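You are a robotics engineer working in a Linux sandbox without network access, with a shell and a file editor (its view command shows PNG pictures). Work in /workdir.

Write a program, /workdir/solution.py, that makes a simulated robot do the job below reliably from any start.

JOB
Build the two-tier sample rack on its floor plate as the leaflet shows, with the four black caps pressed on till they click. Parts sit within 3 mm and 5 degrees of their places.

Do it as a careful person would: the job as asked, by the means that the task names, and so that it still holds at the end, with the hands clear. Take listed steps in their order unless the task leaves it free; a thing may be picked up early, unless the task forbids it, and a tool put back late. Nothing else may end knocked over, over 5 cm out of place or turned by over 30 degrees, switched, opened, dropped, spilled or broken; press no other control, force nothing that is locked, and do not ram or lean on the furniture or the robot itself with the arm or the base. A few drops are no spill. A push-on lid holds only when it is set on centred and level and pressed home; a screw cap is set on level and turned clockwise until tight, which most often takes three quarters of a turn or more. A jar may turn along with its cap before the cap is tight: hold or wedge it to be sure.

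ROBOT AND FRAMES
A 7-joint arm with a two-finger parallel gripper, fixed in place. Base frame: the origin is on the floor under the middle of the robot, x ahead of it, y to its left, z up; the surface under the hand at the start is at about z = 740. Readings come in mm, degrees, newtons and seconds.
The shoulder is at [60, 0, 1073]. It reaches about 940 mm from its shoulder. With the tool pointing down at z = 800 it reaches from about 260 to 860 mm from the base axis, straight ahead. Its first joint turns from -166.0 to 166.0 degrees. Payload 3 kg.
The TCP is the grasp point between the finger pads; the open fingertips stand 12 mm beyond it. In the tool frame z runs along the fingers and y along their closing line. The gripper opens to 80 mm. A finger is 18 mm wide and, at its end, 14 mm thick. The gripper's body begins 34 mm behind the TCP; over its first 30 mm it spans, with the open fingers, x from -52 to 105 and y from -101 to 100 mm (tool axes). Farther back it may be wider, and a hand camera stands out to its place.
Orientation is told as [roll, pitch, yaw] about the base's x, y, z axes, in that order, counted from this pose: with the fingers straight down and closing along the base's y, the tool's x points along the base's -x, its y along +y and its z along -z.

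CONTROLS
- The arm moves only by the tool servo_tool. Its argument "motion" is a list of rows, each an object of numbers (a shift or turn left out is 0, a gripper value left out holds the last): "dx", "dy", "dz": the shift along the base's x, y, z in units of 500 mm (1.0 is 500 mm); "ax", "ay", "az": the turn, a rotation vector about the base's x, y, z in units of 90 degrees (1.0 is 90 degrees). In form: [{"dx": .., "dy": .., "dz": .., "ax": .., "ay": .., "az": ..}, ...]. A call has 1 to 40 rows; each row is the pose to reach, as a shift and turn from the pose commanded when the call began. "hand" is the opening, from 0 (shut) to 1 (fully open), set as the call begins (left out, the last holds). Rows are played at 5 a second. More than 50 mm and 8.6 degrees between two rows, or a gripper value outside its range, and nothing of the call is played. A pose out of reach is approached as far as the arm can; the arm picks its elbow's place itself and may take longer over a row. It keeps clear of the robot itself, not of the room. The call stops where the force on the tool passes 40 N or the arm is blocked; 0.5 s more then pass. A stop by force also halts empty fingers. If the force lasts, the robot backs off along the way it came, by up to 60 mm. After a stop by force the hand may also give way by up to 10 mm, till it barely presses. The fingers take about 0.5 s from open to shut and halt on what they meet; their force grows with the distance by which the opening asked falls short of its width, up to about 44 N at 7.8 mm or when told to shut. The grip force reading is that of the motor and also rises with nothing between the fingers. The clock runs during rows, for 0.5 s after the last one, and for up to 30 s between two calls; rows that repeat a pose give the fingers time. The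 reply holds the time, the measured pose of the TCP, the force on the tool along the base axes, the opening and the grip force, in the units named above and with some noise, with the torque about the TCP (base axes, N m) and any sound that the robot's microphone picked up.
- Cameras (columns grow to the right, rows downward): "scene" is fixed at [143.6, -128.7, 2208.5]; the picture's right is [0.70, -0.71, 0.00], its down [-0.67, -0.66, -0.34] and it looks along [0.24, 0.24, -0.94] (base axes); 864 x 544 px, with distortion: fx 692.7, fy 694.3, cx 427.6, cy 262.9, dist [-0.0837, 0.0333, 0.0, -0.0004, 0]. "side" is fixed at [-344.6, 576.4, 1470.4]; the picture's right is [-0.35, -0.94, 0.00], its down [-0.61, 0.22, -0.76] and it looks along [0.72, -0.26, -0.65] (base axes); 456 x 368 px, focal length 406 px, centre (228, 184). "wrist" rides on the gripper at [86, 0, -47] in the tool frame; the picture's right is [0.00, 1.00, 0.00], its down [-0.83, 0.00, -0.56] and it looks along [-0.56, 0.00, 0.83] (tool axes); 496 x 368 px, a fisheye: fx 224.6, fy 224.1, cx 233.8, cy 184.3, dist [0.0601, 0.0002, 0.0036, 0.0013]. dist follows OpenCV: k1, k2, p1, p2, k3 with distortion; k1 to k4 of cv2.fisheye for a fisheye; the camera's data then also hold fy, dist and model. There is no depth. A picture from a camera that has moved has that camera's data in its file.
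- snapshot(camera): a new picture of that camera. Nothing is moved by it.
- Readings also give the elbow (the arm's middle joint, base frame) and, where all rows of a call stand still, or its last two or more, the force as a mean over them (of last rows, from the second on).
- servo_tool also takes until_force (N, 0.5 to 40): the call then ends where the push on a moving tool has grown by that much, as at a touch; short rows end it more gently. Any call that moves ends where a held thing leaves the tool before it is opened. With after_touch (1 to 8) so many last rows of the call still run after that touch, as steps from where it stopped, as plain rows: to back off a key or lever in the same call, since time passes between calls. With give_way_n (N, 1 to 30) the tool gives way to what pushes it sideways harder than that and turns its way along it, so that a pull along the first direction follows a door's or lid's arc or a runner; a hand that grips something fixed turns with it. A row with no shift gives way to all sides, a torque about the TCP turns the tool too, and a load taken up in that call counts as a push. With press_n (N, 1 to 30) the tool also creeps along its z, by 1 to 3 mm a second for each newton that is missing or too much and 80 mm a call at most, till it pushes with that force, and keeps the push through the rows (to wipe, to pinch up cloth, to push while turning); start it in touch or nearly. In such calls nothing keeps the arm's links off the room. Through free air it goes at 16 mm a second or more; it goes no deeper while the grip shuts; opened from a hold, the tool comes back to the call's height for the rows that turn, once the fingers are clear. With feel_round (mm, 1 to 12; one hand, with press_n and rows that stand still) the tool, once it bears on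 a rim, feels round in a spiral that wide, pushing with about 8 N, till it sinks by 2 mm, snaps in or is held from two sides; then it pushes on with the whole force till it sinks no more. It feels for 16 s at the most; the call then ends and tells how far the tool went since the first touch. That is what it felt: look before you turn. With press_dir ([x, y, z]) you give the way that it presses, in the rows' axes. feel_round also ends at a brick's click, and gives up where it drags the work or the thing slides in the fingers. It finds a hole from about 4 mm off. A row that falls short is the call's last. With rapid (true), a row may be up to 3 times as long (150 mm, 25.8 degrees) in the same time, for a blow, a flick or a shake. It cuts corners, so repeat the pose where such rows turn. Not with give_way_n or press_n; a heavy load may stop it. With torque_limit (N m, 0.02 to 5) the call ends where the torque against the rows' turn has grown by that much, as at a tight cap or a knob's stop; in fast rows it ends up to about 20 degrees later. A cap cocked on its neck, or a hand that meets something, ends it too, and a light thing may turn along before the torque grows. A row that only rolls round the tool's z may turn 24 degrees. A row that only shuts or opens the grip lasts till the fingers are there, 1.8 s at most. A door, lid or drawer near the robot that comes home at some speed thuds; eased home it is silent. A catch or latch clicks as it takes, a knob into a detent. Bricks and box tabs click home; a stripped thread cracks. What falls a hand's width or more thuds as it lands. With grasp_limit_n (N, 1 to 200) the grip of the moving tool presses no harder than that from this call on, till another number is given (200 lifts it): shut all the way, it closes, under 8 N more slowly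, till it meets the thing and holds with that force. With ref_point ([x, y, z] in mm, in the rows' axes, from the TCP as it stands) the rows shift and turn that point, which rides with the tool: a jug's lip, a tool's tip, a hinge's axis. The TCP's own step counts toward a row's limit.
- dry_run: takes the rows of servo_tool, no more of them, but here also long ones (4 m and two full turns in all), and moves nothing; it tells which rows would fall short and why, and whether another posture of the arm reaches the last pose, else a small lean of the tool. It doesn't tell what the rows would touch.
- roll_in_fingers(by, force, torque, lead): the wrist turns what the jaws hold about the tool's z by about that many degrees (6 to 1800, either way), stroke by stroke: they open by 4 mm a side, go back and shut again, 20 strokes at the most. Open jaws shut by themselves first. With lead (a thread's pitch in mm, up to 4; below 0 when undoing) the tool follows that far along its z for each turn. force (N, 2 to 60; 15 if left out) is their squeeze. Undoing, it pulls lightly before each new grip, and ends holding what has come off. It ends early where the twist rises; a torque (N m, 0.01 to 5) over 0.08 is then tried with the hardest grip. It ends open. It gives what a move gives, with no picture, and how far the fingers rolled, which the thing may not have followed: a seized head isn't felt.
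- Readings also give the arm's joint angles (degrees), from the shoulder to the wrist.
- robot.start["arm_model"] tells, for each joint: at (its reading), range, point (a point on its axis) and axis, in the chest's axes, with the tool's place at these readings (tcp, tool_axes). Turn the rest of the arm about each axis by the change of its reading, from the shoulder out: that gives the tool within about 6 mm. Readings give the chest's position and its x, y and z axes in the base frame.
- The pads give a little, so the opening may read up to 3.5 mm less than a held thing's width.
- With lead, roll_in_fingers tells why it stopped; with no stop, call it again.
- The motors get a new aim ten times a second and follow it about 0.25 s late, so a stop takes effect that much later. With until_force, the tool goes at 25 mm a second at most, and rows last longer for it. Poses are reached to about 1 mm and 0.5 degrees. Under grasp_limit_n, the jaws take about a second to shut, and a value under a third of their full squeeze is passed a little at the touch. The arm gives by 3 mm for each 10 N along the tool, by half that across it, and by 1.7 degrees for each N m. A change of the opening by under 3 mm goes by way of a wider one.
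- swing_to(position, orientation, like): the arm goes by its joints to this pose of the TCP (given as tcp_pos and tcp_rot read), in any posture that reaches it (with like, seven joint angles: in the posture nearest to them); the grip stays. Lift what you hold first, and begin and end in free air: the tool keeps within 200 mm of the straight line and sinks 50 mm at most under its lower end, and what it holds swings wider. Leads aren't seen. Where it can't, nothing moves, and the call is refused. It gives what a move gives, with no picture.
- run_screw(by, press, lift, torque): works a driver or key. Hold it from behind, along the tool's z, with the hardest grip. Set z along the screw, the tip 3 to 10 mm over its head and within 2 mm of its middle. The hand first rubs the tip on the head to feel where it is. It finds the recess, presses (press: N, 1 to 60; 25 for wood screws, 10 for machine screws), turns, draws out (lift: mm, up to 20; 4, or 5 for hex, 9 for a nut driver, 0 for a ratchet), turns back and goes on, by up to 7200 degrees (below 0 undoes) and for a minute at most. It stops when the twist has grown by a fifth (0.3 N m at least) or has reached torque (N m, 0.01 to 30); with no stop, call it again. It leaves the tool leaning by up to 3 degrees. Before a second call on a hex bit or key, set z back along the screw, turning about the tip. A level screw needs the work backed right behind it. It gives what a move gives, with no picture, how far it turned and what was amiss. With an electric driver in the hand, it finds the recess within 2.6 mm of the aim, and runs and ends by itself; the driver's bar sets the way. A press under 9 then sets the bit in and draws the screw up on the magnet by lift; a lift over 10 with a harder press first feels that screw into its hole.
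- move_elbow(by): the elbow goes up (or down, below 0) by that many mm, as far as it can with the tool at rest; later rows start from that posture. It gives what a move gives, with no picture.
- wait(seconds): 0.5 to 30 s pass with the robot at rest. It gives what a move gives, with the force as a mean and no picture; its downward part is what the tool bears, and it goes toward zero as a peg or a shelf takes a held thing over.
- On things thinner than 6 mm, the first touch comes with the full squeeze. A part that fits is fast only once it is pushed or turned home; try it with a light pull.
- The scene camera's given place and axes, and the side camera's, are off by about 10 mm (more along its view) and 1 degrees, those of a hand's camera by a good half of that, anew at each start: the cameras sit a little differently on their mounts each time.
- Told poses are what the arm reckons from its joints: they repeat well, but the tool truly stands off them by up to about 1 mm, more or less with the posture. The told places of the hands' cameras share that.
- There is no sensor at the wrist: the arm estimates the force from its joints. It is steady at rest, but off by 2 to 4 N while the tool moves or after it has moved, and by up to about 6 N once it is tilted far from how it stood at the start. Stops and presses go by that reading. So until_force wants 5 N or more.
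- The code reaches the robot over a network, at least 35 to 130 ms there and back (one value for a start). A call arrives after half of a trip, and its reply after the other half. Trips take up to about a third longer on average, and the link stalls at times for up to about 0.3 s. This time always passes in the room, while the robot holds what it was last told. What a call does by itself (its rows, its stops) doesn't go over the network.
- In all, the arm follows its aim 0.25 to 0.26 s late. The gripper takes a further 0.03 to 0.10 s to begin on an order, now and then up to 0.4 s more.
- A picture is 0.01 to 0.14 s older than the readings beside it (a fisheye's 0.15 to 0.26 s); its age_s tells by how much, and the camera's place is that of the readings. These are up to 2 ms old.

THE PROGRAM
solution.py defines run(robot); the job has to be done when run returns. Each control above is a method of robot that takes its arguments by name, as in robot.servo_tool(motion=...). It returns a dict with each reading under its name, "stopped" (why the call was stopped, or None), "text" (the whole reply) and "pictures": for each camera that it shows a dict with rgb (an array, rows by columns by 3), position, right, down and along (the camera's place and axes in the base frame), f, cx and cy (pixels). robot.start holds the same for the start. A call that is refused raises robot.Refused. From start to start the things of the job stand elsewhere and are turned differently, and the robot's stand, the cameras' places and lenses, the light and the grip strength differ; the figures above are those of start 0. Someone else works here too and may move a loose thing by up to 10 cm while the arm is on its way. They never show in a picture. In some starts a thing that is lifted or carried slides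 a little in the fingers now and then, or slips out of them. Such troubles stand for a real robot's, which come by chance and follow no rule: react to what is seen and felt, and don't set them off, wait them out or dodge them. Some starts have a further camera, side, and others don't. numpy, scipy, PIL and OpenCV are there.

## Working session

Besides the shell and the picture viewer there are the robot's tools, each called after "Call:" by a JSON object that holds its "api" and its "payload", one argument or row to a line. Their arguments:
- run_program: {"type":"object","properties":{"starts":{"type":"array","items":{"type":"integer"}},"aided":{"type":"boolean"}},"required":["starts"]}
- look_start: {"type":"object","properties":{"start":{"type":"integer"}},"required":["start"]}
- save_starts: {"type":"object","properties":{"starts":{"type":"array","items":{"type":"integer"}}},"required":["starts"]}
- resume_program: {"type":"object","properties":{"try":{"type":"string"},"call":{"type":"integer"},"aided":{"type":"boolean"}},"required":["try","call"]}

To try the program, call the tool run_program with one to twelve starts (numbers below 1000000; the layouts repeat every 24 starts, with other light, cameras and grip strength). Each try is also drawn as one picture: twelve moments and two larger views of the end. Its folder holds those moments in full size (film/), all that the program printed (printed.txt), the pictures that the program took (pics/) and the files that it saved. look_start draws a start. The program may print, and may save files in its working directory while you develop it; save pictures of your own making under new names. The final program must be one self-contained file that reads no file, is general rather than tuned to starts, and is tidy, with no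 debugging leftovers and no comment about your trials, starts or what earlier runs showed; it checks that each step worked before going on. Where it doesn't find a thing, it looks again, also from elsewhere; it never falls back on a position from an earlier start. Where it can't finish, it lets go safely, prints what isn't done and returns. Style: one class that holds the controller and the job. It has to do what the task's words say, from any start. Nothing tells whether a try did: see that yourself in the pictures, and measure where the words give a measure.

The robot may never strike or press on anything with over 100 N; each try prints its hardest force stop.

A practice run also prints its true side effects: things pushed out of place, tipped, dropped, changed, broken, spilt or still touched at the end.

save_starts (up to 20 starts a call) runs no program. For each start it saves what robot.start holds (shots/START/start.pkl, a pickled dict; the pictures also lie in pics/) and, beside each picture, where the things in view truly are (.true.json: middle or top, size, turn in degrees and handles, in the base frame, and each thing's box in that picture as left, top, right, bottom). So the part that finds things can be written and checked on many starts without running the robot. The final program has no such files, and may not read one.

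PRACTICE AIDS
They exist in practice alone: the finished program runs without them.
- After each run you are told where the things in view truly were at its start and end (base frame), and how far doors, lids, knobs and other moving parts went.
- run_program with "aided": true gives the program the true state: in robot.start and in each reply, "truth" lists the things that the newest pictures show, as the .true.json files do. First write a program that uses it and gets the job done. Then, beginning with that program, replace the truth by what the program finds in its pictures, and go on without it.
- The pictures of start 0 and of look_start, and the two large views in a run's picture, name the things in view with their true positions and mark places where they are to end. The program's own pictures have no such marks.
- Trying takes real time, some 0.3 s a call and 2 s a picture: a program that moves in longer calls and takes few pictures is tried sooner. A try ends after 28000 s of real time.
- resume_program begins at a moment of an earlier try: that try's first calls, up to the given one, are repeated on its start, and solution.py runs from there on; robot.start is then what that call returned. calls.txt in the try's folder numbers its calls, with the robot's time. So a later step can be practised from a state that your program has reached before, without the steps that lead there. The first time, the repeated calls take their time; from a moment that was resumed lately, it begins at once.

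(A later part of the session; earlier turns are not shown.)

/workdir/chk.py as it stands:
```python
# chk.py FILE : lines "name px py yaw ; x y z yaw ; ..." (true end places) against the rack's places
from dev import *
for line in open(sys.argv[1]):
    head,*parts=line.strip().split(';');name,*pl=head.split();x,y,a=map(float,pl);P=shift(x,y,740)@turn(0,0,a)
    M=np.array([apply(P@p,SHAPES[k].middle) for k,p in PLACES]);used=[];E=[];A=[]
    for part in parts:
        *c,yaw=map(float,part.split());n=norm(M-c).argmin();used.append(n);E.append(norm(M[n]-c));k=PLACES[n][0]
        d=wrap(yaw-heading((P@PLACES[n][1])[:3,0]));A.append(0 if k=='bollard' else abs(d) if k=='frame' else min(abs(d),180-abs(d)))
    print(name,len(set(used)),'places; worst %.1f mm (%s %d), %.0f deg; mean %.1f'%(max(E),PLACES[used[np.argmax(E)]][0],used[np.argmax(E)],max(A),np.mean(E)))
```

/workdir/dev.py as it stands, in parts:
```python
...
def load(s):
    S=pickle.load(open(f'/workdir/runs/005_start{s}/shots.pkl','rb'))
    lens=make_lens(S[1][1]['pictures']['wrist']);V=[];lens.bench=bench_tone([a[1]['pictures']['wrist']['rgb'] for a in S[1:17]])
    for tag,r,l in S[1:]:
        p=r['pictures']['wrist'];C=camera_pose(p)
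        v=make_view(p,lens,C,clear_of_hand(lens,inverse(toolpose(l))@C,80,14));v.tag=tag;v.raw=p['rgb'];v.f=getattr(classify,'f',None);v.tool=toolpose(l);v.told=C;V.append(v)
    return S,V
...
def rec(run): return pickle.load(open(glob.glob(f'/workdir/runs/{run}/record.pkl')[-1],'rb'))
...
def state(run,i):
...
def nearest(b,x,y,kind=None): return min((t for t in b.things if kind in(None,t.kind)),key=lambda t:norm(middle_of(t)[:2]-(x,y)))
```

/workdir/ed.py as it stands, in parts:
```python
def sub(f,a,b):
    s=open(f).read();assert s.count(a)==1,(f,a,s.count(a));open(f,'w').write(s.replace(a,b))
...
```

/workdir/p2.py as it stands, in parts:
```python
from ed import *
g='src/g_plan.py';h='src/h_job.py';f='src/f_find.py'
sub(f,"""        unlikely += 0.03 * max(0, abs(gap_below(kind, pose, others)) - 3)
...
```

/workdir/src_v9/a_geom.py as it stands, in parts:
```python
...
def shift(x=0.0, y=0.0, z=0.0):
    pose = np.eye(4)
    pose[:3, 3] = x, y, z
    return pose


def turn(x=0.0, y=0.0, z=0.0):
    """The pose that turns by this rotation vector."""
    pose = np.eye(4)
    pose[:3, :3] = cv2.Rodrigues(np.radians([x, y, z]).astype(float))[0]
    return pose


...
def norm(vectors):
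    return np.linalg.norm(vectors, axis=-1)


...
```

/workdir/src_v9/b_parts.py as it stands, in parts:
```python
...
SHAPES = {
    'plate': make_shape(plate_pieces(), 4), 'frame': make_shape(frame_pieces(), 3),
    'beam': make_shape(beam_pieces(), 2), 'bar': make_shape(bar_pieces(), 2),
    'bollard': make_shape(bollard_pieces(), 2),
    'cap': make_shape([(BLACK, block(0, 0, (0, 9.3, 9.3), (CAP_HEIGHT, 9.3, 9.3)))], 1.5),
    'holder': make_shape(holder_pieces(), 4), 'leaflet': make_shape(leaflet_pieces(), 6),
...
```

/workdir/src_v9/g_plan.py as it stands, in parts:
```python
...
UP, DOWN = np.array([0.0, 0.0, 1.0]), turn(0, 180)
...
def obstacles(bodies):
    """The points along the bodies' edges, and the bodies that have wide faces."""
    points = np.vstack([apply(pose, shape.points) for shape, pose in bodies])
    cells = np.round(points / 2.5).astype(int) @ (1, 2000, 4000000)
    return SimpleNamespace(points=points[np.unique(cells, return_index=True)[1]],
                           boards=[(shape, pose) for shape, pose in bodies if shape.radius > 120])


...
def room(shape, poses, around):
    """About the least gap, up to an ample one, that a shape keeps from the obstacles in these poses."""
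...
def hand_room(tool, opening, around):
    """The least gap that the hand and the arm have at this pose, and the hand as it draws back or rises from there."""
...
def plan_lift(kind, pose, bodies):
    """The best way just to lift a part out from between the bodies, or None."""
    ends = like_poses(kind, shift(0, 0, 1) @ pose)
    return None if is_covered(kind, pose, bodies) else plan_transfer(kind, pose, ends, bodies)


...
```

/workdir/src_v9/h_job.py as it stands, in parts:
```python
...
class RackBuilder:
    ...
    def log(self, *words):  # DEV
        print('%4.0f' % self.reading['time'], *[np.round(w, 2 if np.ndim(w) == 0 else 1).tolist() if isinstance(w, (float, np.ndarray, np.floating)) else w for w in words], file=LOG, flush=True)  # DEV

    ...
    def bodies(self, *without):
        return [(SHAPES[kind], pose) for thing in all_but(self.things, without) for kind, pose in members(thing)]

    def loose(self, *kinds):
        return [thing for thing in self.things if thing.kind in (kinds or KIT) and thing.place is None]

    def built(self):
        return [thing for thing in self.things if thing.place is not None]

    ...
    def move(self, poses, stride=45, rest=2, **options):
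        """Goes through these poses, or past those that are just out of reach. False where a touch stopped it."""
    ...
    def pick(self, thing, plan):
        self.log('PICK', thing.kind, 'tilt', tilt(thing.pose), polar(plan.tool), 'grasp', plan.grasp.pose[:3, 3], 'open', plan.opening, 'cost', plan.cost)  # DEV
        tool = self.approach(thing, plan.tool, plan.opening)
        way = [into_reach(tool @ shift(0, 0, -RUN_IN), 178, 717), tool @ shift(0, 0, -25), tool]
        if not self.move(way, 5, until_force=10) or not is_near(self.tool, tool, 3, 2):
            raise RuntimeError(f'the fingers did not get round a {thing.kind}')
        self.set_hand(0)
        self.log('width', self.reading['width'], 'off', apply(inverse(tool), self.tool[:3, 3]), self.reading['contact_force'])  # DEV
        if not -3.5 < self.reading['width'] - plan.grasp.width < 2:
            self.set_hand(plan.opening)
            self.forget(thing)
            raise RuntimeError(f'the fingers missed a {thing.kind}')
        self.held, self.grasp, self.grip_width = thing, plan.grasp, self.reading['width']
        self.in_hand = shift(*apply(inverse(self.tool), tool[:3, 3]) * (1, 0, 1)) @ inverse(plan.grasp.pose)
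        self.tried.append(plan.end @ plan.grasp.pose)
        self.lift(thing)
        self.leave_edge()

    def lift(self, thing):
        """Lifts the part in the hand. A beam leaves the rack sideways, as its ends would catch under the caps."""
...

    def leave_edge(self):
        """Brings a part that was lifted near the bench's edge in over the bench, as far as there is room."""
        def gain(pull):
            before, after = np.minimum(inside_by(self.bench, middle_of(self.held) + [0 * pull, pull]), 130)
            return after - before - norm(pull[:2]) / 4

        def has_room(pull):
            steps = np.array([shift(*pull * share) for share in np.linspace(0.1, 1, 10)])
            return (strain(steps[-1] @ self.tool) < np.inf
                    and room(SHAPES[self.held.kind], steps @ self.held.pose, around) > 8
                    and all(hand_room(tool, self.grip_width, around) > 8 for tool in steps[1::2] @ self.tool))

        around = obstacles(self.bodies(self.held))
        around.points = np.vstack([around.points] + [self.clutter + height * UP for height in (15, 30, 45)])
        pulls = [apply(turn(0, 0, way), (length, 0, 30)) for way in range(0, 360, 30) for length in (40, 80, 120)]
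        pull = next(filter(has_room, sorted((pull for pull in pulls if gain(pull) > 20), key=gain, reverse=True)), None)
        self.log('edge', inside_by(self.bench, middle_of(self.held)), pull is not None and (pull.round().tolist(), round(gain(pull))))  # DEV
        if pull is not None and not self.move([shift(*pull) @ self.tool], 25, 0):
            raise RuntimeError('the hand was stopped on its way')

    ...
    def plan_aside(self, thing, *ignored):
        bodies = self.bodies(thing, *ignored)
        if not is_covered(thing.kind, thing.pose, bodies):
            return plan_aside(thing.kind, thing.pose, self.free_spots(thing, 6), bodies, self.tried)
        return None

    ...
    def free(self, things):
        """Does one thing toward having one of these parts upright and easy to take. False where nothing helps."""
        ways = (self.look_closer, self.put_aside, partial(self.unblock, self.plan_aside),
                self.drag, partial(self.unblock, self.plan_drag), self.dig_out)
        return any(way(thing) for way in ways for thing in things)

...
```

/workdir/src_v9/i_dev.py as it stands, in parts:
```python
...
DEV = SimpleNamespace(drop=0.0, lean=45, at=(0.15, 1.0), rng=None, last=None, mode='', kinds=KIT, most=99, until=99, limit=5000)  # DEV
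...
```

```bash
cd /workdir; python3 - <<'E'
from ed import *
sub('src/h_job.py','''        self.lift(thing)
        self.leave_edge()
''','''        self.lift(thing)
        self.leave_overhang()
        self.leave_edge()
''')
sub('src/h_job.py','''    def leave_edge(self):
''','''    def leave_overhang(self):
        """Draws a lifted part a little aside where it would catch under another thing on its way up."""
        def headroom(pull):
            steps = np.array([shift(*pull + height * UP) for height in range(0, 220, 8)])
            return min(room(SHAPES[self.held.kind], steps @ self.held.pose, around),
                       hand_room(steps[0] @ self.tool, self.grip_width, around))

        around = obstacles(self.bodies(self.held))
        if headroom(0 * UP) < 1:
            pulls = [turn(0, 0, way)[:3, 0] * length for way in range(0, 360, 45) for length in (6, 12, 20)]
            pull = max(pulls, key=lambda pull: min(headroom(pull), 6) - norm(pull) / 10)
            self.log('OVERHANG', headroom(0 * UP), pull, headroom(pull))  # DEV
            if headroom(pull) > 2:
                self.move([shift(*pull) @ self.tool], 5, until_force=10)

    def leave_edge(self):
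''')
E
cat > t54.py <<'E'
from dev import *
import dev
dev.LOG=sys.stdout
def test(b,t,p,tag):
    keep=t.pose;t.pose=shift(0,0,25)@t.pose;b.held=t;b.grip_width=p.grasp.width;T=shift(0,0,25)@p.tool
    b.reading={'time':0,'tcp_pos':T[:3,3],'tcp_rot':Rotation.from_matrix((T@DOWN)[:3,:3]).as_euler('xyz',degrees=True)}
    b.move=lambda *a,**k:print('   MOVED',tag,t.kind,t.place)
    t0=time.time();b.leave_overhang();t.pose=keep;b.held=None
    return time.time()-t0
b=state('041_start1027',60);t=nearest(b,564,-118,'bar');p=b.plan_aside(t);print(test(b,t,p,'x'))
for run in ['038_start1013','034_start59','034_start61','037_start1006','038_start1016','037_start1008']:
    R=rec(run);i0=next(i for i,r in enumerate(R) if r.get('clutter') is not None);n=len(R);free=[i for i,r in enumerate(R) if not any(r['held']) and i>=i0];del R
    for i in (i0,free[len(free)//2],free[len(free)*3//4]):
        b=state(run,i);ts=[]
        for t in b.loose()+sorted(b.built(),key=lambda t:-t.place)[:1]:
            p=plan_lift(t.kind,t.pose,b.bodies(t))
            if p: ts.append(test(b,t,p,(run,i)))
        print(run,i,len(ts),round(max(ts+[0]),2))
E
timeout 500 python3 t54.py
```

```text
   0 OVERHANG -1.01 [-20.0, 0.0, 0.0] 4.55
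   MOVED x bar None
0.34198474884033203
038_start1013 16 20 0.04
038_start1013 223 5 0.01
038_start1013 313 5 0.01
034_start59 16 16 0.02
034_start59 77 13 0.02
034_start59 109 9 0.02
034_start61 16 20 0.02
034_start61 56 11 0.02
034_start61 73 5 0.01
037_start1006 16 18 0.02
037_start1006 69 11 0.02
   0 OVERHANG 0.86 [14.1, 14.1, 0.0] 4.44
   MOVED ('037_start1006', 96) beam None
037_start1006 96 9 0.18
038_start1016 16 19 0.02
038_start1016 90 12 0.02
038_start1016 128 10 0.02
037_start1008 16 18 0.02
037_start1008 67 11 0.02
037_start1008 88 7 0.02
```

```bash
cd /workdir; python3 - <<'E'
from ed import *
sub('src/h_job.py','''            steps = np.array([shift(*pull + height * UP) for height in range(0, 220, 8)])
''','''            steps = np.array([shift(*pull + height * UP) for height in range(0, 220, 8)] + [shift(*pull / 2)])
''')
E
sed -i 's/^for run in .*/for run in ["037_start1006"]:/' t54.py; timeout 500 python3 t54.py; cp -r src src_v10; ./build.sh final; awk 'length>120' solution.py; grep -n 'DEV\|dev_\|\.log\|open(' solution.py; grep -c '^class ' solution.py; python3 -m pyflakes solution.py 2>&1 | head; grep -n '#' solution.py | cut -c1-170; tail -32 solution.py
```

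```text
   0 OVERHANG -1.01 [-20.0, 0.0, 0.0] 4.55
   MOVED x bar None
0.3578305244445801
037_start1006 16 18 0.04
037_start1006 69 11 0.02
   0 OVERHANG 0.86 [-4.2, -4.2, 0.0] 0.87
037_start1006 96 9 0.19
2112 solution.py
371:    red, green, blue = np.moveaxis(np.log(np.asarray(rgb, np.float32) + 8), -1, 0)
1
python3.13: No module named pyflakes
20:# ---------------------------------------------------------------- poses
89:# ---------------------------------------------------------------- shapes
173:# ---------------------------------------------------------------- the kit and the hand
252:# The turns in which a thing can come to rest; in the first it is upright.
259:# Turns all round, for a part that has fallen against other things.
306:# ---------------------------------------------------------------- pictures
404:# ---------------------------------------------------------------- fitting shapes to pictures
522:# ---------------------------------------------------------------- finding things
525:# The support from which a thing counts as seen.
847:# ---------------------------------------------------------------- the arm
853:# The last stretch of the way to a part, which the hand goes along its fingers.
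941:# ---------------------------------------------------------------- room
992:# ---------------------------------------------------------------- grasps
995:# The turns in which a part is set down on its way to standing upright, the last stage first.
996:# A cap that is set on its edge and a bar that is set on its end tip over to upright.
1180:# ---------------------------------------------------------------- routes
1235:# ---------------------------------------------------------------- the job
1261:# How far over its place a part hangs clear of the rack, and where it enters its guides.
1264:# How far off its place a part may be seen, and how far over it it may be felt, and still be home.
1267:# The frames look alike, but only two have spigots that latch a cap. On those, a cap rests this far over home
1268:# till it is pressed.
1270:# How many actions may pass without a further part being built in, and how many of them a setback counts for.
1287:    # ------------------------------------------------------------ what is known
1340:    # ------------------------------------------------------------ moving
1423:    # ------------------------------------------------------------ seeing
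1569:    # ------------------------------------------------------------ handling
1855:    # ------------------------------------------------------------ getting at parts
1974:    # ------------------------------------------------------------ the steps
            self.search(self.focus)
        self.adopt()
        if self.open_places():
            self.advance(self.open_places()[0])
            return False
        self.inspect()
        self.adopt()
        return not self.open_places()

    def build(self):
        fewest, troubled = len(PLACES), False
        while self.patience > 0:
            try:
                if troubled:
                    self.recover()
                if self.work():
                    print('The rack is built.')
                    return
                troubled, self.patience = False, self.patience - 1
            except Exception as setback:
                print(f'Setback: {setback}.')
                troubled, self.patience = True, self.patience - SETBACK
            if len(self.open_places()) < fewest:
                fewest, self.patience = len(self.open_places()), PATIENCE
        with suppress(Exception):
            self.clear_hand()
        left = Counter(PLACES[number][0] for number in self.open_places())
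        print('Not done:', ', '.join(f'{count} x {kind}' for kind, count in left.items()) or 'the last check')


def run(robot):
    RackBuilder(robot).build()
```

Call:
{"api": "run_program", "payload": {
  "starts": [1029,1030,1031,1032,1033,1034]
}}

```text
start 1029: the program ran to its end; ended at 1060 s after 562 calls; force stops 0; side effects: none; picture: runs/042_start1029/film.png
truly, at the start (base frame, mm): rack floor plate middle [580.0, -91.0, 756.0], turned -78.0 degrees; end frame middle [510.0, 158.0, 815.0], turned 175.0 degrees; end frame middle [582.0, 367.0, 800.0], turned -69.0 degrees; rack beam middle [424.0, -2.0, 751.0], turned -86.0 degrees; rack beam middle [401.0, -224.0, 751.0], turned -80.0 degrees; deck bar middle [535.0, -289.0, 748.0], turned 105.0 degrees; deck bar middle [700.0, -463.0, 748.0], turned -36.0 degrees; deck bar middle [578.0, -510.0, 748.0], turned 8.0 degrees; end frame middle [665.0, 142.0, 800.0], turned 176.0 degrees; end frame middle [319.0, 232.0, 800.0], turned -9.0 degrees; rack beam middle [360.0, -10.0, 751.0], turned -78.0 degrees; rack beam middle [312.0, -235.0, 751.0], turned -80.0 degrees; deck bar middle [381.0, -410.0, 748.0], turned -77.0 degrees; deck bar middle [574.0, -375.0, 748.0], turned 112.0 degrees; deck bar middle [431.0, -534.0, 748.0], turned -165.0 degrees; guard bollard middle [406.0, 156.0, 763.0], turned 106.0 degrees
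truly, at the end (base frame, mm): rack floor plate middle [580.0, -91.0, 756.0], turned -78.0 degrees; end frame middle [610.0, -190.0, 811.0], turned 102.0 degrees; end frame middle [569.0, 12.0, 811.0], turned -78.0 degrees; rack beam middle [541.0, -99.0, 930.0], turned -79.0 degrees; rack beam middle [540.0, -99.0, 830.0], turned -79.0 degrees; deck bar middle [601.0, -145.0, 931.0], turned 101.0 degrees; deck bar middle [578.0, -32.0, 931.0], turned -78.0 degrees; deck bar middle [590.0, -89.0, 931.0], turned 101.0 degrees; end frame middle [569.0, 13.0, 911.0], turned -78.0 degrees; end frame middle [609.0, -190.0, 911.0], turned 102.0 degrees; rack beam middle [638.0, -79.0, 830.0], turned -78.0 degrees; rack beam middle [638.0, -79.0, 930.0], turned 101.0 degrees; deck bar middle [601.0, -146.0, 831.0], turned -78.0 degrees; deck bar middle [591.0, -89.0, 831.0], turned 102.0 degrees; deck bar middle [578.0, -32.0, 831.0], turned -78.0 degrees; guard bollard middle [489.0, 3.0, 774.0], turned 108.0 degrees
Setback: a frame slipped out of the fingers.
Setback: a beam slipped out of the fingers.
The rack is built.

start 1030: the program ran to its end; ended at 1117 s after 563 calls; force stops 0; side effects: none; picture: runs/042_start1030/film.png
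truly, at the start (base frame, mm): rack floor plate middle [521.0, 435.0, 756.0], turned 135.0 degrees; end frame middle [65.0, 676.0, 800.0], turned 171.0 degrees; end frame middle [377.0, 406.0, 800.0], turned 45.0 degrees; rack beam middle [275.0, 438.0, 751.0], turned -46.0 degrees; rack beam middle [481.0, 238.0, 751.0], turned -18.0 degrees; deck bar middle [676.0, 295.0, 748.0], turned -54.0 degrees; deck bar middle [720.0, 251.0, 748.0], turned -43.0 degrees; deck bar middle [843.0, 253.0, 748.0], turned -25.0 degrees; end frame middle [252.0, 575.0, 808.0], turned 83.0 degrees; end frame middle [238.0, 764.0, 808.0], turned 76.0 degrees; rack beam middle [113.0, 485.0, 751.0], turned -61.0 degrees; rack beam middle [384.0, 167.0, 751.0], turned -48.0 degrees; deck bar middle [617.0, 109.0, 748.0], turned 146.0 degrees; deck bar middle [675.0, -7.0, 748.0], turned 5.0 degrees; deck bar middle [766.0, 102.0, 748.0], turned -62.0 degrees; guard bollard middle [270.0, 373.0, 763.0], turned -33.0 degrees
truly, at the end (base frame, mm): rack floor plate middle [521.0, 435.0, 756.0], turned 135.0 degrees; end frame middle [442.0, 502.0, 811.0], turned -45.0 degrees; end frame middle [587.0, 354.0, 811.0], turned 134.0 degrees; rack beam middle [550.0, 464.0, 830.0], turned -46.0 degrees; rack beam middle [479.0, 394.0, 830.0], turned -45.0 degrees; deck bar middle [514.0, 428.0, 831.0], turned -46.0 degrees; deck bar middle [555.0, 387.0, 931.0], turned -45.0 degrees; deck bar middle [473.0, 469.0, 931.0], turned -46.0 degrees; end frame middle [587.0, 355.0, 911.0], turned 135.0 degrees; end frame middle [442.0, 502.0, 911.0], turned -45.0 degrees; rack beam middle [549.0, 464.0, 930.0], turned -45.0 degrees; rack beam middle [479.0, 394.0, 930.0], turned -45.0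 degrees; deck bar middle [555.0, 386.0, 831.0], turned 135.0 degrees; deck bar middle [473.0, 470.0, 831.0], turned -45.0 degrees; deck bar middle [513.0, 430.0, 931.0], turned -45.0 degrees; guard bollard middle [494.0, 563.0, 774.0], turned -20.0 degrees
The rack is built.

start 1031: the program ran to its end; ended at 1184 s after 597 calls; force stops 0; side effects: none; picture: runs/042_start1031/film.png
truly, at the start (base frame, mm): rack floor plate middle [490.0, -100.0, 756.0], turned -90.0 degrees; end frame middle [503.0, 99.0, 808.0], turned 56.0 degrees; end frame middle [521.0, 179.0, 815.0], turned -91.0 degrees; rack beam middle [298.0, -73.0, 751.0], turned -95.0 degrees; rack beam middle [386.0, -209.0, 751.0], turned 90.0 degrees; deck bar middle [540.0, -293.0, 748.0], turned -99.0 degrees; deck bar middle [649.0, -267.0, 748.0], turned -179.0 degrees; deck bar middle [622.0, -397.0, 748.0], turned 11.0 degrees; end frame middle [491.0, 383.0, 800.0], turned -78.0 degrees; end frame middle [523.0, 303.0, 815.0], turned -91.0 degrees; rack beam middle [253.0, -21.0, 751.0], turned -92.0 degrees; rack beam middle [318.0, -304.0, 751.0], turned 100.0 degrees; deck bar middle [468.0, -529.0, 748.0], turned -10.0 degrees; deck bar middle [393.0, -420.0, 748.0], turned -6.0 degrees; deck bar middle [359.0, -546.0, 748.0], turned 65.0 degrees; guard bollard middle [373.0, 444.0, 763.0], turned 102.0 degrees
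truly, at the end (base frame, mm): rack floor plate middle [490.0, -100.0, 756.0], turned -90.0 degrees; end frame middle [500.0, -204.0, 811.0], turned 90.0 degrees; end frame middle [500.0, 3.0, 811.0], turned -90.0 degrees; rack beam middle [451.0, -101.0, 830.0], turned -90.0 degrees; rack beam middle [550.0, -100.0, 930.0], turned 90.0 degrees; deck bar middle [502.0, -158.0, 931.0], turned 90.0 degrees; deck bar middle [499.0, -101.0, 831.0], turned -90.0 degrees; deck bar middle [501.0, -42.0, 831.0], turned 90.0 degrees; end frame middle [500.0, -204.0, 911.0], turned 90.0 degrees; end frame middle [501.0, 3.0, 911.0], turned -89.0 degrees; rack beam middle [451.0, -101.0, 930.0], turned 90.0 degrees; rack beam middle [551.0, -100.0, 830.0], turned 90.0 degrees; deck bar middle [501.0, -43.0, 931.0], turned 90.0 degrees; deck bar middle [500.0, -158.0, 831.0], turned 90.0 degrees; deck bar middle [501.0, -101.0, 931.0], turned 90.0 degrees; guard bollard middle [421.0, -210.0, 774.0], turned -42.0 degrees
Setback: a bollard slipped out of the fingers.
Setback: a bar slipped out of the fingers.
Setback: a beam slipped out of the fingers.
The rack is built.

start 1032: the program ran to its end; ended at 987 s after 531 calls; force stops 0; side effects: none; picture: runs/042_start1032/film.png
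truly, at the start (base frame, mm): rack floor plate middle [526.0, 314.0, 756.0], turned -51.0 degrees; end frame middle [389.0, 481.0, 815.0], turned -45.0 degrees; end frame middle [345.0, 525.0, 815.0], turned -45.0 degrees; rack beam middle [341.0, 284.0, 751.0], turned -35.0 degrees; rack beam middle [506.0, 115.0, 751.0], turned -35.0 degrees; deck bar middle [779.0, 253.0, 748.0], turned 76.0 degrees; deck bar middle [746.0, 133.0, 748.0], turned -128.0 degrees; deck bar middle [693.0, -84.0, 748.0], turned -28.0 degrees; end frame middle [156.0, 388.0, 800.0], turned 56.0 degrees; end frame middle [354.0, 649.0, 808.0], turned 126.0 degrees; rack beam middle [312.0, 241.0, 751.0], turned -44.0 degrees; rack beam middle [484.0, 33.0, 751.0], turned -47.0 degrees; deck bar middle [737.0, -168.0, 748.0], turned -31.0 degrees; deck bar middle [668.0, 32.0, 748.0], turned 172.0 degrees; deck bar middle [874.0, 0.0, 748.0], turned -176.0 degrees; guard bollard middle [546.0, 475.0, 763.0], turned -49.0 degrees
truly, at the end (base frame, mm): rack floor plate middle [526.0, 314.0, 756.0], turned -51.0 degrees; end frame middle [469.0, 401.0, 811.0], turned -51.0 degrees; end frame middle [599.0, 240.0, 811.0], turned 129.0 degrees; rack beam middle [495.0, 289.0, 830.0], turned -51.0 degrees; rack beam middle [495.0, 289.0, 930.0], turned -51.0 degrees; deck bar middle [533.0, 320.0, 831.0], turned 129.0 degrees; deck bar middle [497.0, 364.0, 831.0], turned -51.0 degrees; deck bar middle [534.0, 320.0, 931.0], turned -51.0 degrees; end frame middle [469.0, 400.0, 911.0], turned -51.0 degrees; end frame middle [599.0, 240.0, 911.0], turned 129.0 degrees; rack beam middle [573.0, 353.0, 830.0], turned -51.0 degrees; rack beam middle [574.0, 351.0, 930.0], turned -51.0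 degrees; deck bar middle [498.0, 365.0, 931.0], turned -51.0 degrees; deck bar middle [571.0, 276.0, 831.0], turned 129.0 degrees; deck bar middle [570.0, 275.0, 931.0], turned 129.0 degrees; guard bollard middle [403.0, 356.0, 774.0], turned -28.0 degrees
The rack is built.

start 1033: the program ran to its end; ended at 1200 s after 604 calls; force stops 0; side effects: none; picture: runs/042_start1033/film.png
truly, at the start (base frame, mm): rack floor plate middle [382.0, 453.0, 756.0], turned -45.0 degrees; end frame middle [445.0, 566.0, 800.0], turned 44.0 degrees; end frame middle [272.0, 711.0, 808.0], turned 151.0 degrees; rack beam middle [145.0, 524.0, 751.0], turned -43.0 degrees; rack beam middle [362.0, 251.0, 751.0], turned -42.0 degrees; deck bar middle [535.0, 244.0, 748.0], turned 165.0 degrees; deck bar middle [645.0, 176.0, 748.0], turned -34.0 degrees; deck bar middle [487.0, 310.0, 748.0], turned -45.0 degrees; end frame middle [231.0, 571.0, 808.0], turned 134.0 degrees; end frame middle [112.0, 739.0, 815.0], turned -41.0 degrees; rack beam middle [129.0, 401.0, 751.0], turned 154.0 degrees; rack beam middle [300.0, 259.0, 751.0], turned -44.0 degrees; deck bar middle [771.0, 153.0, 748.0], turned -2.0 degrees; deck bar middle [438.0, 107.0, 748.0], turned 44.0 degrees; deck bar middle [684.0, 34.0, 748.0], turned -83.0 degrees; guard bollard middle [-99.0, 701.0, 763.0], turned 166.0 degrees
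truly, at the end (base frame, mm): rack floor plate middle [382.0, 453.0, 756.0], turned -45.0 degrees; end frame middle [316.0, 533.0, 811.0], turned -45.0 degrees; end frame middle [462.0, 386.0, 811.0], turned 135.0 degrees; rack beam middle [425.0, 495.0, 830.0], turned -45.0 degrees; rack beam middle [354.0, 425.0, 930.0], turned 135.0 degrees; deck bar middle [388.0, 460.0, 831.0], turned 135.0 degrees; deck bar middle [390.0, 460.0, 931.0], turned -45.0 degrees; deck bar middle [430.0, 419.0, 931.0], turned -45.0 degrees; end frame middle [462.0, 387.0, 911.0], turned 135.0 degrees; end frame middle [317.0, 533.0, 911.0], turned -45.0 degrees; rack beam middle [354.0, 424.0, 830.0], turned 135.0 degrees; rack beam middle [426.0, 495.0, 930.0], turned -45.0 degrees; deck bar middle [348.0, 500.0, 931.0], turned -45.0 degrees; deck bar middle [348.0, 501.0, 831.0], turned 135.0 degrees; deck bar middle [430.0, 418.0, 831.0], turned -45.0 degrees; guard bollard middle [255.0, 482.0, 774.0], turned 126.0 degrees
Setback: the fingers did not get round a bar.
Setback: a beam is held off its middle.
The rack is built.

start 1034: the program ran to its end; ended at 1561 s after 808 calls; force stops 0; side effects: none; picture: runs/042_start1034/film.png
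truly, at the start (base frame, mm): rack floor plate middle [417.0, 384.0, 756.0], turned -50.0 degrees; end frame middle [318.0, 702.0, 800.0], turned 51.0 degrees; end frame middle [493.0, 538.0, 800.0], turned -142.0 degrees; rack beam middle [245.0, 370.0, 751.0], turned -38.0 degrees; rack beam middle [423.0, 207.0, 751.0], turned -44.0 degrees; deck bar middle [683.0, 313.0, 748.0], turned 66.0 degrees; deck bar middle [571.0, 194.0, 748.0], turned 94.0 degrees; deck bar middle [635.0, 89.0, 748.0], turned 68.0 degrees; end frame middle [134.0, 715.0, 800.0], turned 139.0 degrees; end frame middle [245.0, 632.0, 815.0], turned -78.0 degrees; rack beam middle [174.0, 339.0, 751.0], turned -39.0 degrees; rack beam middle [369.0, 164.0, 751.0], turned -24.0 degrees; deck bar middle [821.0, 119.0, 748.0], turned -83.0 degrees; deck bar middle [571.0, -1.0, 748.0], turned 155.0 degrees; deck bar middle [766.0, 183.0, 748.0], turned 141.0 degrees; guard bollard middle [246.0, 767.0, 763.0], turned 62.0 degrees
truly, at the end (base frame, mm): rack floor plate middle [417.0, 384.0, 756.0], turned -50.0 degrees; end frame middle [491.0, 312.0, 811.0], turned 130.0 degrees; end frame middle [358.0, 470.0, 811.0], turned -50.0 degrees; rack beam middle [386.0, 358.0, 930.0], turned -50.0 degrees; rack beam middle [463.0, 423.0, 930.0], turned 130.0 degrees; deck bar middle [386.0, 435.0, 831.0], turned 131.0 degrees; deck bar middle [424.0, 390.0, 831.0], turned 130.0 degrees; deck bar middle [461.0, 346.0, 831.0], turned 130.0 degrees; end frame middle [491.0, 312.0, 911.0], turned 130.0 degrees; end frame middle [358.0, 469.0, 911.0], turned -49.0 degrees; rack beam middle [386.0, 359.0, 830.0], turned -50.0 degrees; rack beam middle [463.0, 423.0, 830.0], turned -50.0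 degrees; deck bar middle [461.0, 345.0, 931.0], turned -49.0 degrees; deck bar middle [386.0, 434.0, 931.0], turned 131.0 degrees; deck bar middle [424.0, 391.0, 931.0], turned 131.0 degrees; guard bollard middle [292.0, 424.0, 774.0], turned -84.0 degrees
Setback: a bar slipped out of the fingers.
Setback: the fingers did not get round a bar.
Setback: the fingers did not get round a bar.
Setback: the fingers did not get round a bar.
Setback: the fingers did not get round a bar.
Setback: the fingers did not get round a bar.
Setback: the fingers did not get round a bar.
Setback: the fingers did not get round a bar.
Setback: a beam is held off its middle.
The rack is built.
```

```bash
cd /workdir; cat > e42.txt <<'E'
1029 580 -91 -78;610 -190 811 102;569 12 811 -78;541 -99 930 -79;540 -99 830 -79;601 -145 931 101;578 -32 931 -78;590 -89 931 101;569 13 911 -78;609 -190 911 102;638 -79 830 -78;638 -79 930 101;601 -146 831 -78;591 -89 831 102;578 -32 831 -78;489 3 774 108
1030 521 435 135;442 502 811 -45;587 354 811 134;550 464 830 -46;479 394 830 -45;514 428 831 -46;555 387 931 -45;473 469 931 -46;587 355 911 135;442 502 911 -45;549 464 930 -45;479 394 930 -45;555 386 831 135;473 470 831 -45;513 430 931 -45;494 563 774 -20
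1031 490 -100 -90;500 -204 811 90;500 3 811 -90;451 -101 830 -90;550 -100 930 90;502 -158 931 90;499 -101 831 -90;501 -42 831 90;500 -204 911 90;501 3 911 -89;451 -101 930 90;551 -100 830 90;501 -43 931 90;500 -158 831 90;501 -101 931 90;421 -210 774 -42
1032 526 314 -51;469 401 811 -51;599 240 811 129;495 289 830 -51;495 289 930 -51;533 320 831 129;497 364 831 -51;534 320 931 -51;469 400 911 -51;599 240 911 129;573 353 830 -51;574 351 930 -51;498 365 931 -51;571 276 831 129;570 275 931 129;403 356 774 -28
1033 382 453 -45;316 533 811 -45;462 386 811 135;425 495 830 -45;354 425 930 135;388 460 831 135;390 460 931 -45;430 419 931 -45;462 387 911 135;317 533 911 -45;354 424 830 135;426 495 930 -45;348 500 931 -45;348 501 831 135;430 418 831 -45;255 482 774 126
1034 417 384 -50;491 312 811 130;358 470 811 -50;386 358 930 -50;463 423 930 130;386 435 831 131;424 390 831 130;461 346 831 130;491 312 911 130;358 469 911 -49;386 359 830 -50;463 423 830 -50;461 345 931 -49;386 434 931 131;424 391 931 131;292 424 774 -84
E
python3 chk.py e42.txt; ls runs/042_start1034 runs/042_start1034/pics | head -20; ls runs/042_start1034/pics | wc -l; sed -n 1,5p runs/042_start1034/calls.txt | cut -c1-250
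```

```text
1029 15 places; worst 2.3 mm (frame 10), 1 deg; mean 1.0
1030 15 places; worst 2.3 mm (bar 13), 1 deg; mean 1.1
1031 15 places; worst 2.1 mm (bar 15), 1 deg; mean 1.1
1032 15 places; worst 1.6 mm (beam 11), 0 deg; mean 0.8
1033 15 places; worst 1.7 mm (beam 11), 0 deg; mean 0.9
1034 15 places; worst 1.7 mm (bar 14), 1 deg; mean 0.9
runs/042_start1034:
calls.txt
film
film.png
pics
printed.txt
solution.py

runs/042_start1034/pics:
000_scene.json
000_scene.png
000_side.json
000_side.png
000_wrist.json
000_wrist.png
004_wrist.json
004_wrist.png
006_wrist.json
006_wrist.png
010_wrist.json
384
1 4.7 s servo_tool
2 6.2 s swing_to
3 6.3 s snapshot
4 8.4 s servo_tool
5 8.5 s snapshot
```

View /workdir/runs/042_start1034/film.png

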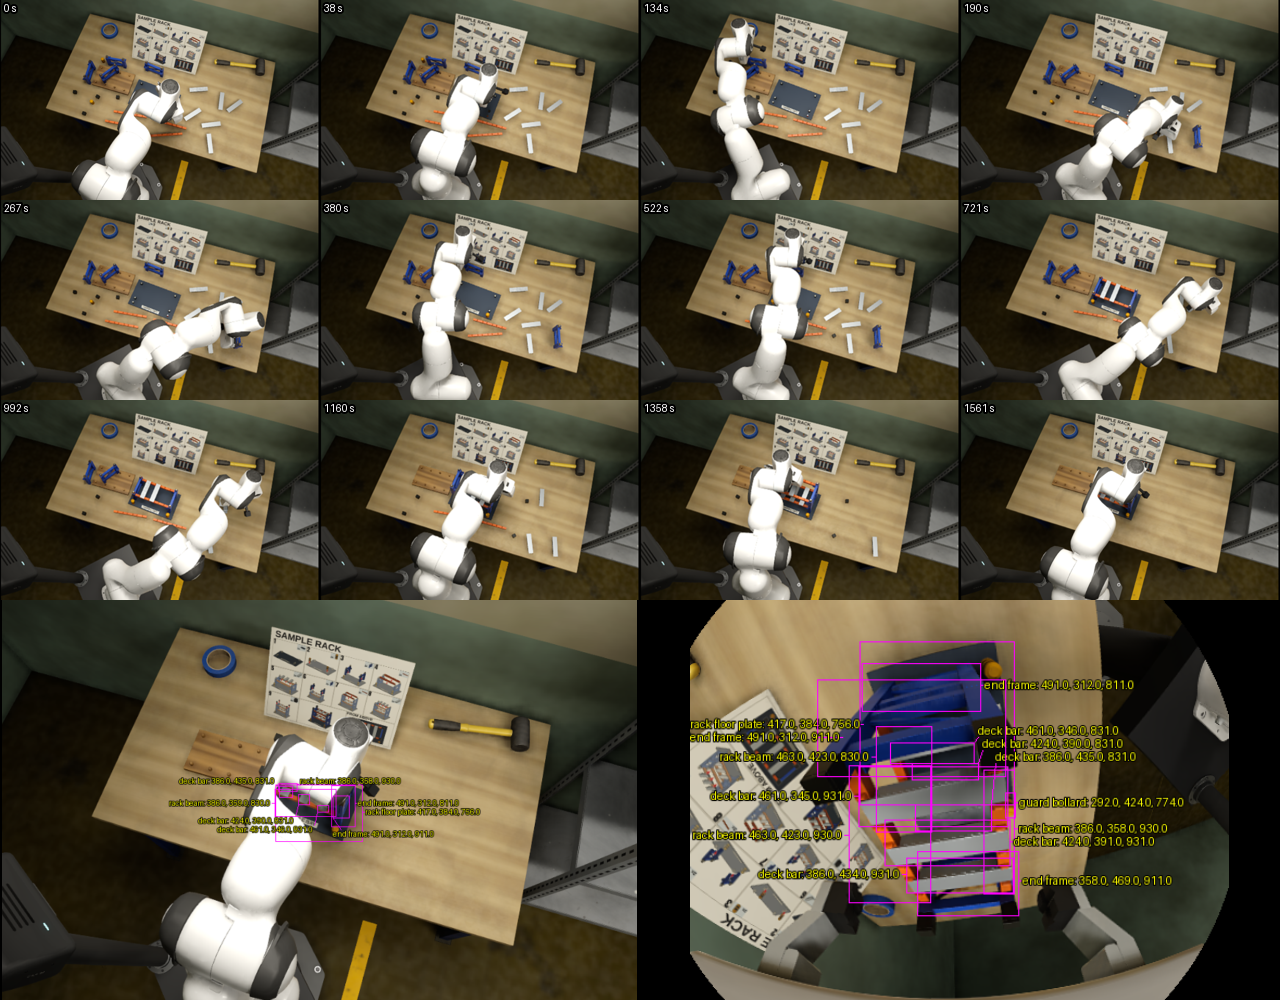

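```bash
cd /workdir; cat pf.py; awk '$2>620 && $2<1060 && $4=="snapshot"{printf "%s:%d ",$1,$2}' runs/042_start1034/calls.txt; echo; python3 - <<'E'
import json,glob
import numpy as np
for f in sorted(glob.glob('/workdir/runs/042_start1034/pics/*wrist.json')):
    n=int(f.split('/')[-1][:3])
    if 335<n<540:
        d=json.load(open(f));print(n,np.round(d['position']).astype(int).tolist(),np.round(d['along'],2).tolist(),end=' | ')
E
```

```text
import sys,cv2,numpy as np
ims=[]
for n in sys.argv[2:]:
    im=cv2.imread(f'runs/{sys.argv[1]}/pics/{n}_wrist.png');im=(255*(im/255)**.75).astype(np.uint8);cv2.putText(im,n,(5,18),0,.6,(0,255,0),2);ims.append(im)
ims+=[0*ims[0]]*(-len(ims)%3)
cv2.imwrite('v/a.png',np.vstack([np.hstack(ims[i:i+3]) for i in range(0,len(ims),3)]))
308:622 310:626 316:637 326:654 328:659 333:670 343:685 346:691 351:701 360:716 362:721 370:735 372:739 374:740 377:745 380:750 384:766 390:776 392:779 394:781 397:786 399:790 402:801 407:810 409:813 411:815 413:819 416:824 418:830 424:842 426:845 428:847 431:852 434:857 436:864 443:878 445:881 447:883 450:888 452:891 455:898 461:910 463:913 465:915 468:920 471:925 475:937 481:947 483:951 485:953 488:957 491:962 493:969 500:983 502:986 504:988 507:993 509:996 512:1007 519:1022 528:1040 530:1043 532:1045 534:1048 537:1053 
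336 [506, 372, 944] [-0.36, 0.43, -0.82] | 347 [506, 373, 952] [-0.37, 0.43, -0.83] | 349 [223, 298, 883] [-0.44, 0.35, -0.83] | 355 [428, 308, 944] [-0.36, 0.43, -0.83] | 366 [428, 310, 954] [-0.36, 0.42, -0.83] | 368 [484, 186, 900] [0.56, 0.05, -0.83] | 373 [359, 336, 936] [0.43, 0.36, -0.83] | 384 [358, 335, 956] [0.43, 0.37, -0.82] | 387 [604, 347, 883] [0.51, -0.23, -0.83] | 392 [321, 380, 936] [0.43, 0.37, -0.83] | 401 [322, 379, 956] [0.43, 0.36, -0.83] | 404 [735, 108, 882] [0.56, 0.07, -0.83] | 412 [657, 287, 998] [0.32, -0.34, -0.88] | 414 [690, 158, 1005] [0.14, 0.11, -0.98] | 416 [619, 94, 980] [0.45, 0.35, -0.82] | 419 [816, 80, 998] [-0.26, 0.4, -0.88] | 422 [830, 226, 1004] [-0.32, -0.13, -0.94] | 427 [757, 126, 910] [0.11, 0.14, -0.98] | 433 [791, 285, 998] [-0.04, -0.47, -0.88] | 435 [692, 154, 1005] [0.17, -0.02, -0.98] | 437 [622, 184, 980] [0.56, -0.1, -0.82] | 440 [746, 29, 997] [0.12, 0.46, -0.88] | 442 [862, 118, 1004] [-0.31, 0.14, -0.94] | 446 [766, 138, 910] [0.11, 0.15, -0.98] | 451 [741, 280, 997] [0.13, -0.45, -0.88] | 453 [685, 135, 1006] [0.17, 0.04, -0.98] | 455 [622, 123, 979] [0.56, 0.12, -0.82] | 457 [796, 26, 997] [-0.06, 0.47, -0.88] | 460 [870, 153, 1003] [-0.35, 0.01, -0.94] | 462 [694, 39, 828] [0.53, 0.73, -0.44] | 468 [698, 258, 997] [0.29, -0.37, -0.88] | 471 [699, 121, 1007] [0.14, 0.1, -0.99] | 473 [647, 65, 979] [0.47, 0.33, -0.82] | 476 [843, 42, 997] [-0.23, 0.41, -0.88] | 479 [866, 187, 1004] [-0.32, -0.12, -0.94] | 481 [703, 51, 828] [0.53, 0.73, -0.44] | 488 [790, 286, 997] [-0.04, -0.47, -0.88] | 490 [692, 155, 1006] [0.17, -0.03, -0.98] | 492 [622, 183, 978] [0.57, -0.09, -0.82] | 495 [746, 29, 998] [0.12, 0.46, -0.88] | 498 [862, 117, 1003] [-0.31, 0.14, -0.94] | 501 [712, 64, 828] [0.53, 0.72, -0.44] | 507 [741, 281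, 996] [0.14, -0.45, -0.88] | 509 [686, 135, 1007] [0.17, 0.03, -0.99] | 511 [623, 122, 979] [0.56, 0.12, -0.82] | 514 [796, 25, 997] [-0.06, 0.47, -0.88] | 517 [872, 153, 1004] [-0.34, 0.02, -0.94] | 521 [766, 137, 909] [0.11, 0.15, -0.98] | 528 [697, 258, 997] [0.3, -0.37, -0.88] | 530 [700, 120, 1006] [0.14, 0.1, -0.98] | 532 [647, 66, 980] [0.47, 0.32, -0.82] | 535 [844, 40, 998] [-0.23, 0.41, -0.88] | 538 [866, 186, 1004] [-0.33, -0.12, -0.94] | 
```

```bash
cd /workdir; python3 pf.py 042_start1034 404 414 427 446 462 501 521 530 $(ls runs/042_start1034/pics | grep 'wrist.png' | cut -c1-3 | awk '$1>538' | head -1); sed -n 358,560p runs/042_start1034/calls.txt | awk '{printf "%s:%s:%s ",$1,$2,substr($4,1,2)}'
```

```text
358:714.8:se 359:716.2:se 360:716.3:sn 361:721.0:se 362:721.1:sn 363:725.6:se 364:727.0:se 365:728.3:se 366:730.4:se 367:731.8:se 368:732.6:se 369:735.4:se 370:735.5:sn 371:738.7:se 372:739.0:sn 373:740.8:se 374:740.9:sn 375:744.2:se 376:745.5:sw 377:745.5:sn 378:748.8:se 379:750.0:sw 380:750.1:sn 381:759.8:se 382:764.3:se 383:766.3:se 384:766.4:sn 385:770.2:se 386:771.8:se 387:772.6:se 388:775.0:se 389:776.5:sw 390:776.6:sn 391:779.9:se 392:779.9:sn 393:781.8:se 394:781.9:sn 395:785.2:se 396:786.6:sw 397:786.7:sn 398:790.0:se 399:790.1:sn 400:796.3:se 401:801.1:se 402:801.2:sn 403:805.1:se 404:806.8:se 405:807.6:se 406:810.4:se 407:810.5:sn 408:813.7:se 409:813.8:sn 410:815.7:se 411:815.8:sn 412:819.1:se 413:819.1:sn 414:822.4:se 415:823.9:sw 416:824.0:sn 417:830.1:se 418:830.2:sn 419:834.4:se 420:835.8:se 421:836.6:se 422:840.6:se 423:842.3:sw 424:842.4:sn 425:845.6:se 426:845.7:sn 427:847.6:se 428:847.7:sn 429:851.3:se 430:852.7:sw 431:852.8:sn 432:856.1:se 433:857.3:sw 434:857.4:sn 435:864.0:se 436:864.0:sn 437:868.2:se 438:869.6:se 439:870.4:se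 440:874.9:se 441:876.0:se 442:877.9:sw 443:878.0:sn 444:881.3:se 445:881.4:sn 446:883.3:se 447:883.3:sn 448:886.6:se 449:888.0:sw 450:888.1:sn 451:891.3:se 452:891.4:sn 453:897.0:se 454:898.0:sw 455:898.1:sn 456:902.2:se 457:903.5:se 458:904.3:se 459:908.8:se 460:910.3:sw 461:910.4:sn 462:913.7:se 463:913.8:sn 464:915.6:se 465:915.7:sn 466:919.0:se 467:920.5:sw 468:920.6:sn 469:923.8:se 470:925.1:sw 471:925.1:sn 472:931.2:se 473:935.5:se 474:936.9:se 475:937.0:sn 476:940.8:se 477:942.2:se 478:943.1:se 479:946.3:se 480:947.7:sw 481:947.8:sn 482:951.1:se 483:951.1:sn 484:953.0:se 485:953.1:sn 486:956.4:se 487:957.8:sw 488:957.8:sn 489:961.1:se 490:962.5:sw 491:962.6:sn 492:969.2:se 493:969.2:sn 494:973.3:se 495:975.0:se 496:975.8:se 497:980.2:se 498:981.4:se 499:983.4:sw 500:983.4:sn 501:986.7:se 502:986.8:sn 503:988.7:se 504:988.7:sn 505:992.0:se 506:993.4:sw 507:993.5:sn 508:996.7:se 509:996.8:sn 510:1003.0:se 511:1007.6:se 512:1007.7:sn 513:1012.0:se 514:1013.4:se 515:1014.8:se 516:1019.3:se 517:1021.2:se 518:1022.6:sw 519:1022.7:sn 520:1025.6:se 521:1028.1:se 522:1029.5:se 523:1031.5:se 524:1032.9:se 525:1037.3:se 526:1038.5:se 527:1040.1:sw 528:1040.2:sn 529:1043.5:se 530:1043.6:sn 531:1045.4:se 532:1045.5:sn 533:1048.8:se 534:1048.9:sn 535:1052.1:se 536:1053.8:sw 537:1053.9:sn 538:1061.0:se 539:1063.8:se 540:1065.3:sw 541:1065.3:sn 542:1068.6:se 543:1068.7:sn 544:1070.6:se 545:1070.7:sn 546:1073.9:se 547:1075.3:sw 548:1075.3:sn 549:1078.6:se 550:1079.9:sw 551:1080.0:sn 552:1085.6:se 553:1088.6:se 554:1090.0:sw 555:1091.3:sw 556:1091.4:sn 557:1095.8:se 558:1097.2:se 559:1098.6:se 560:1101.6:se 
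```

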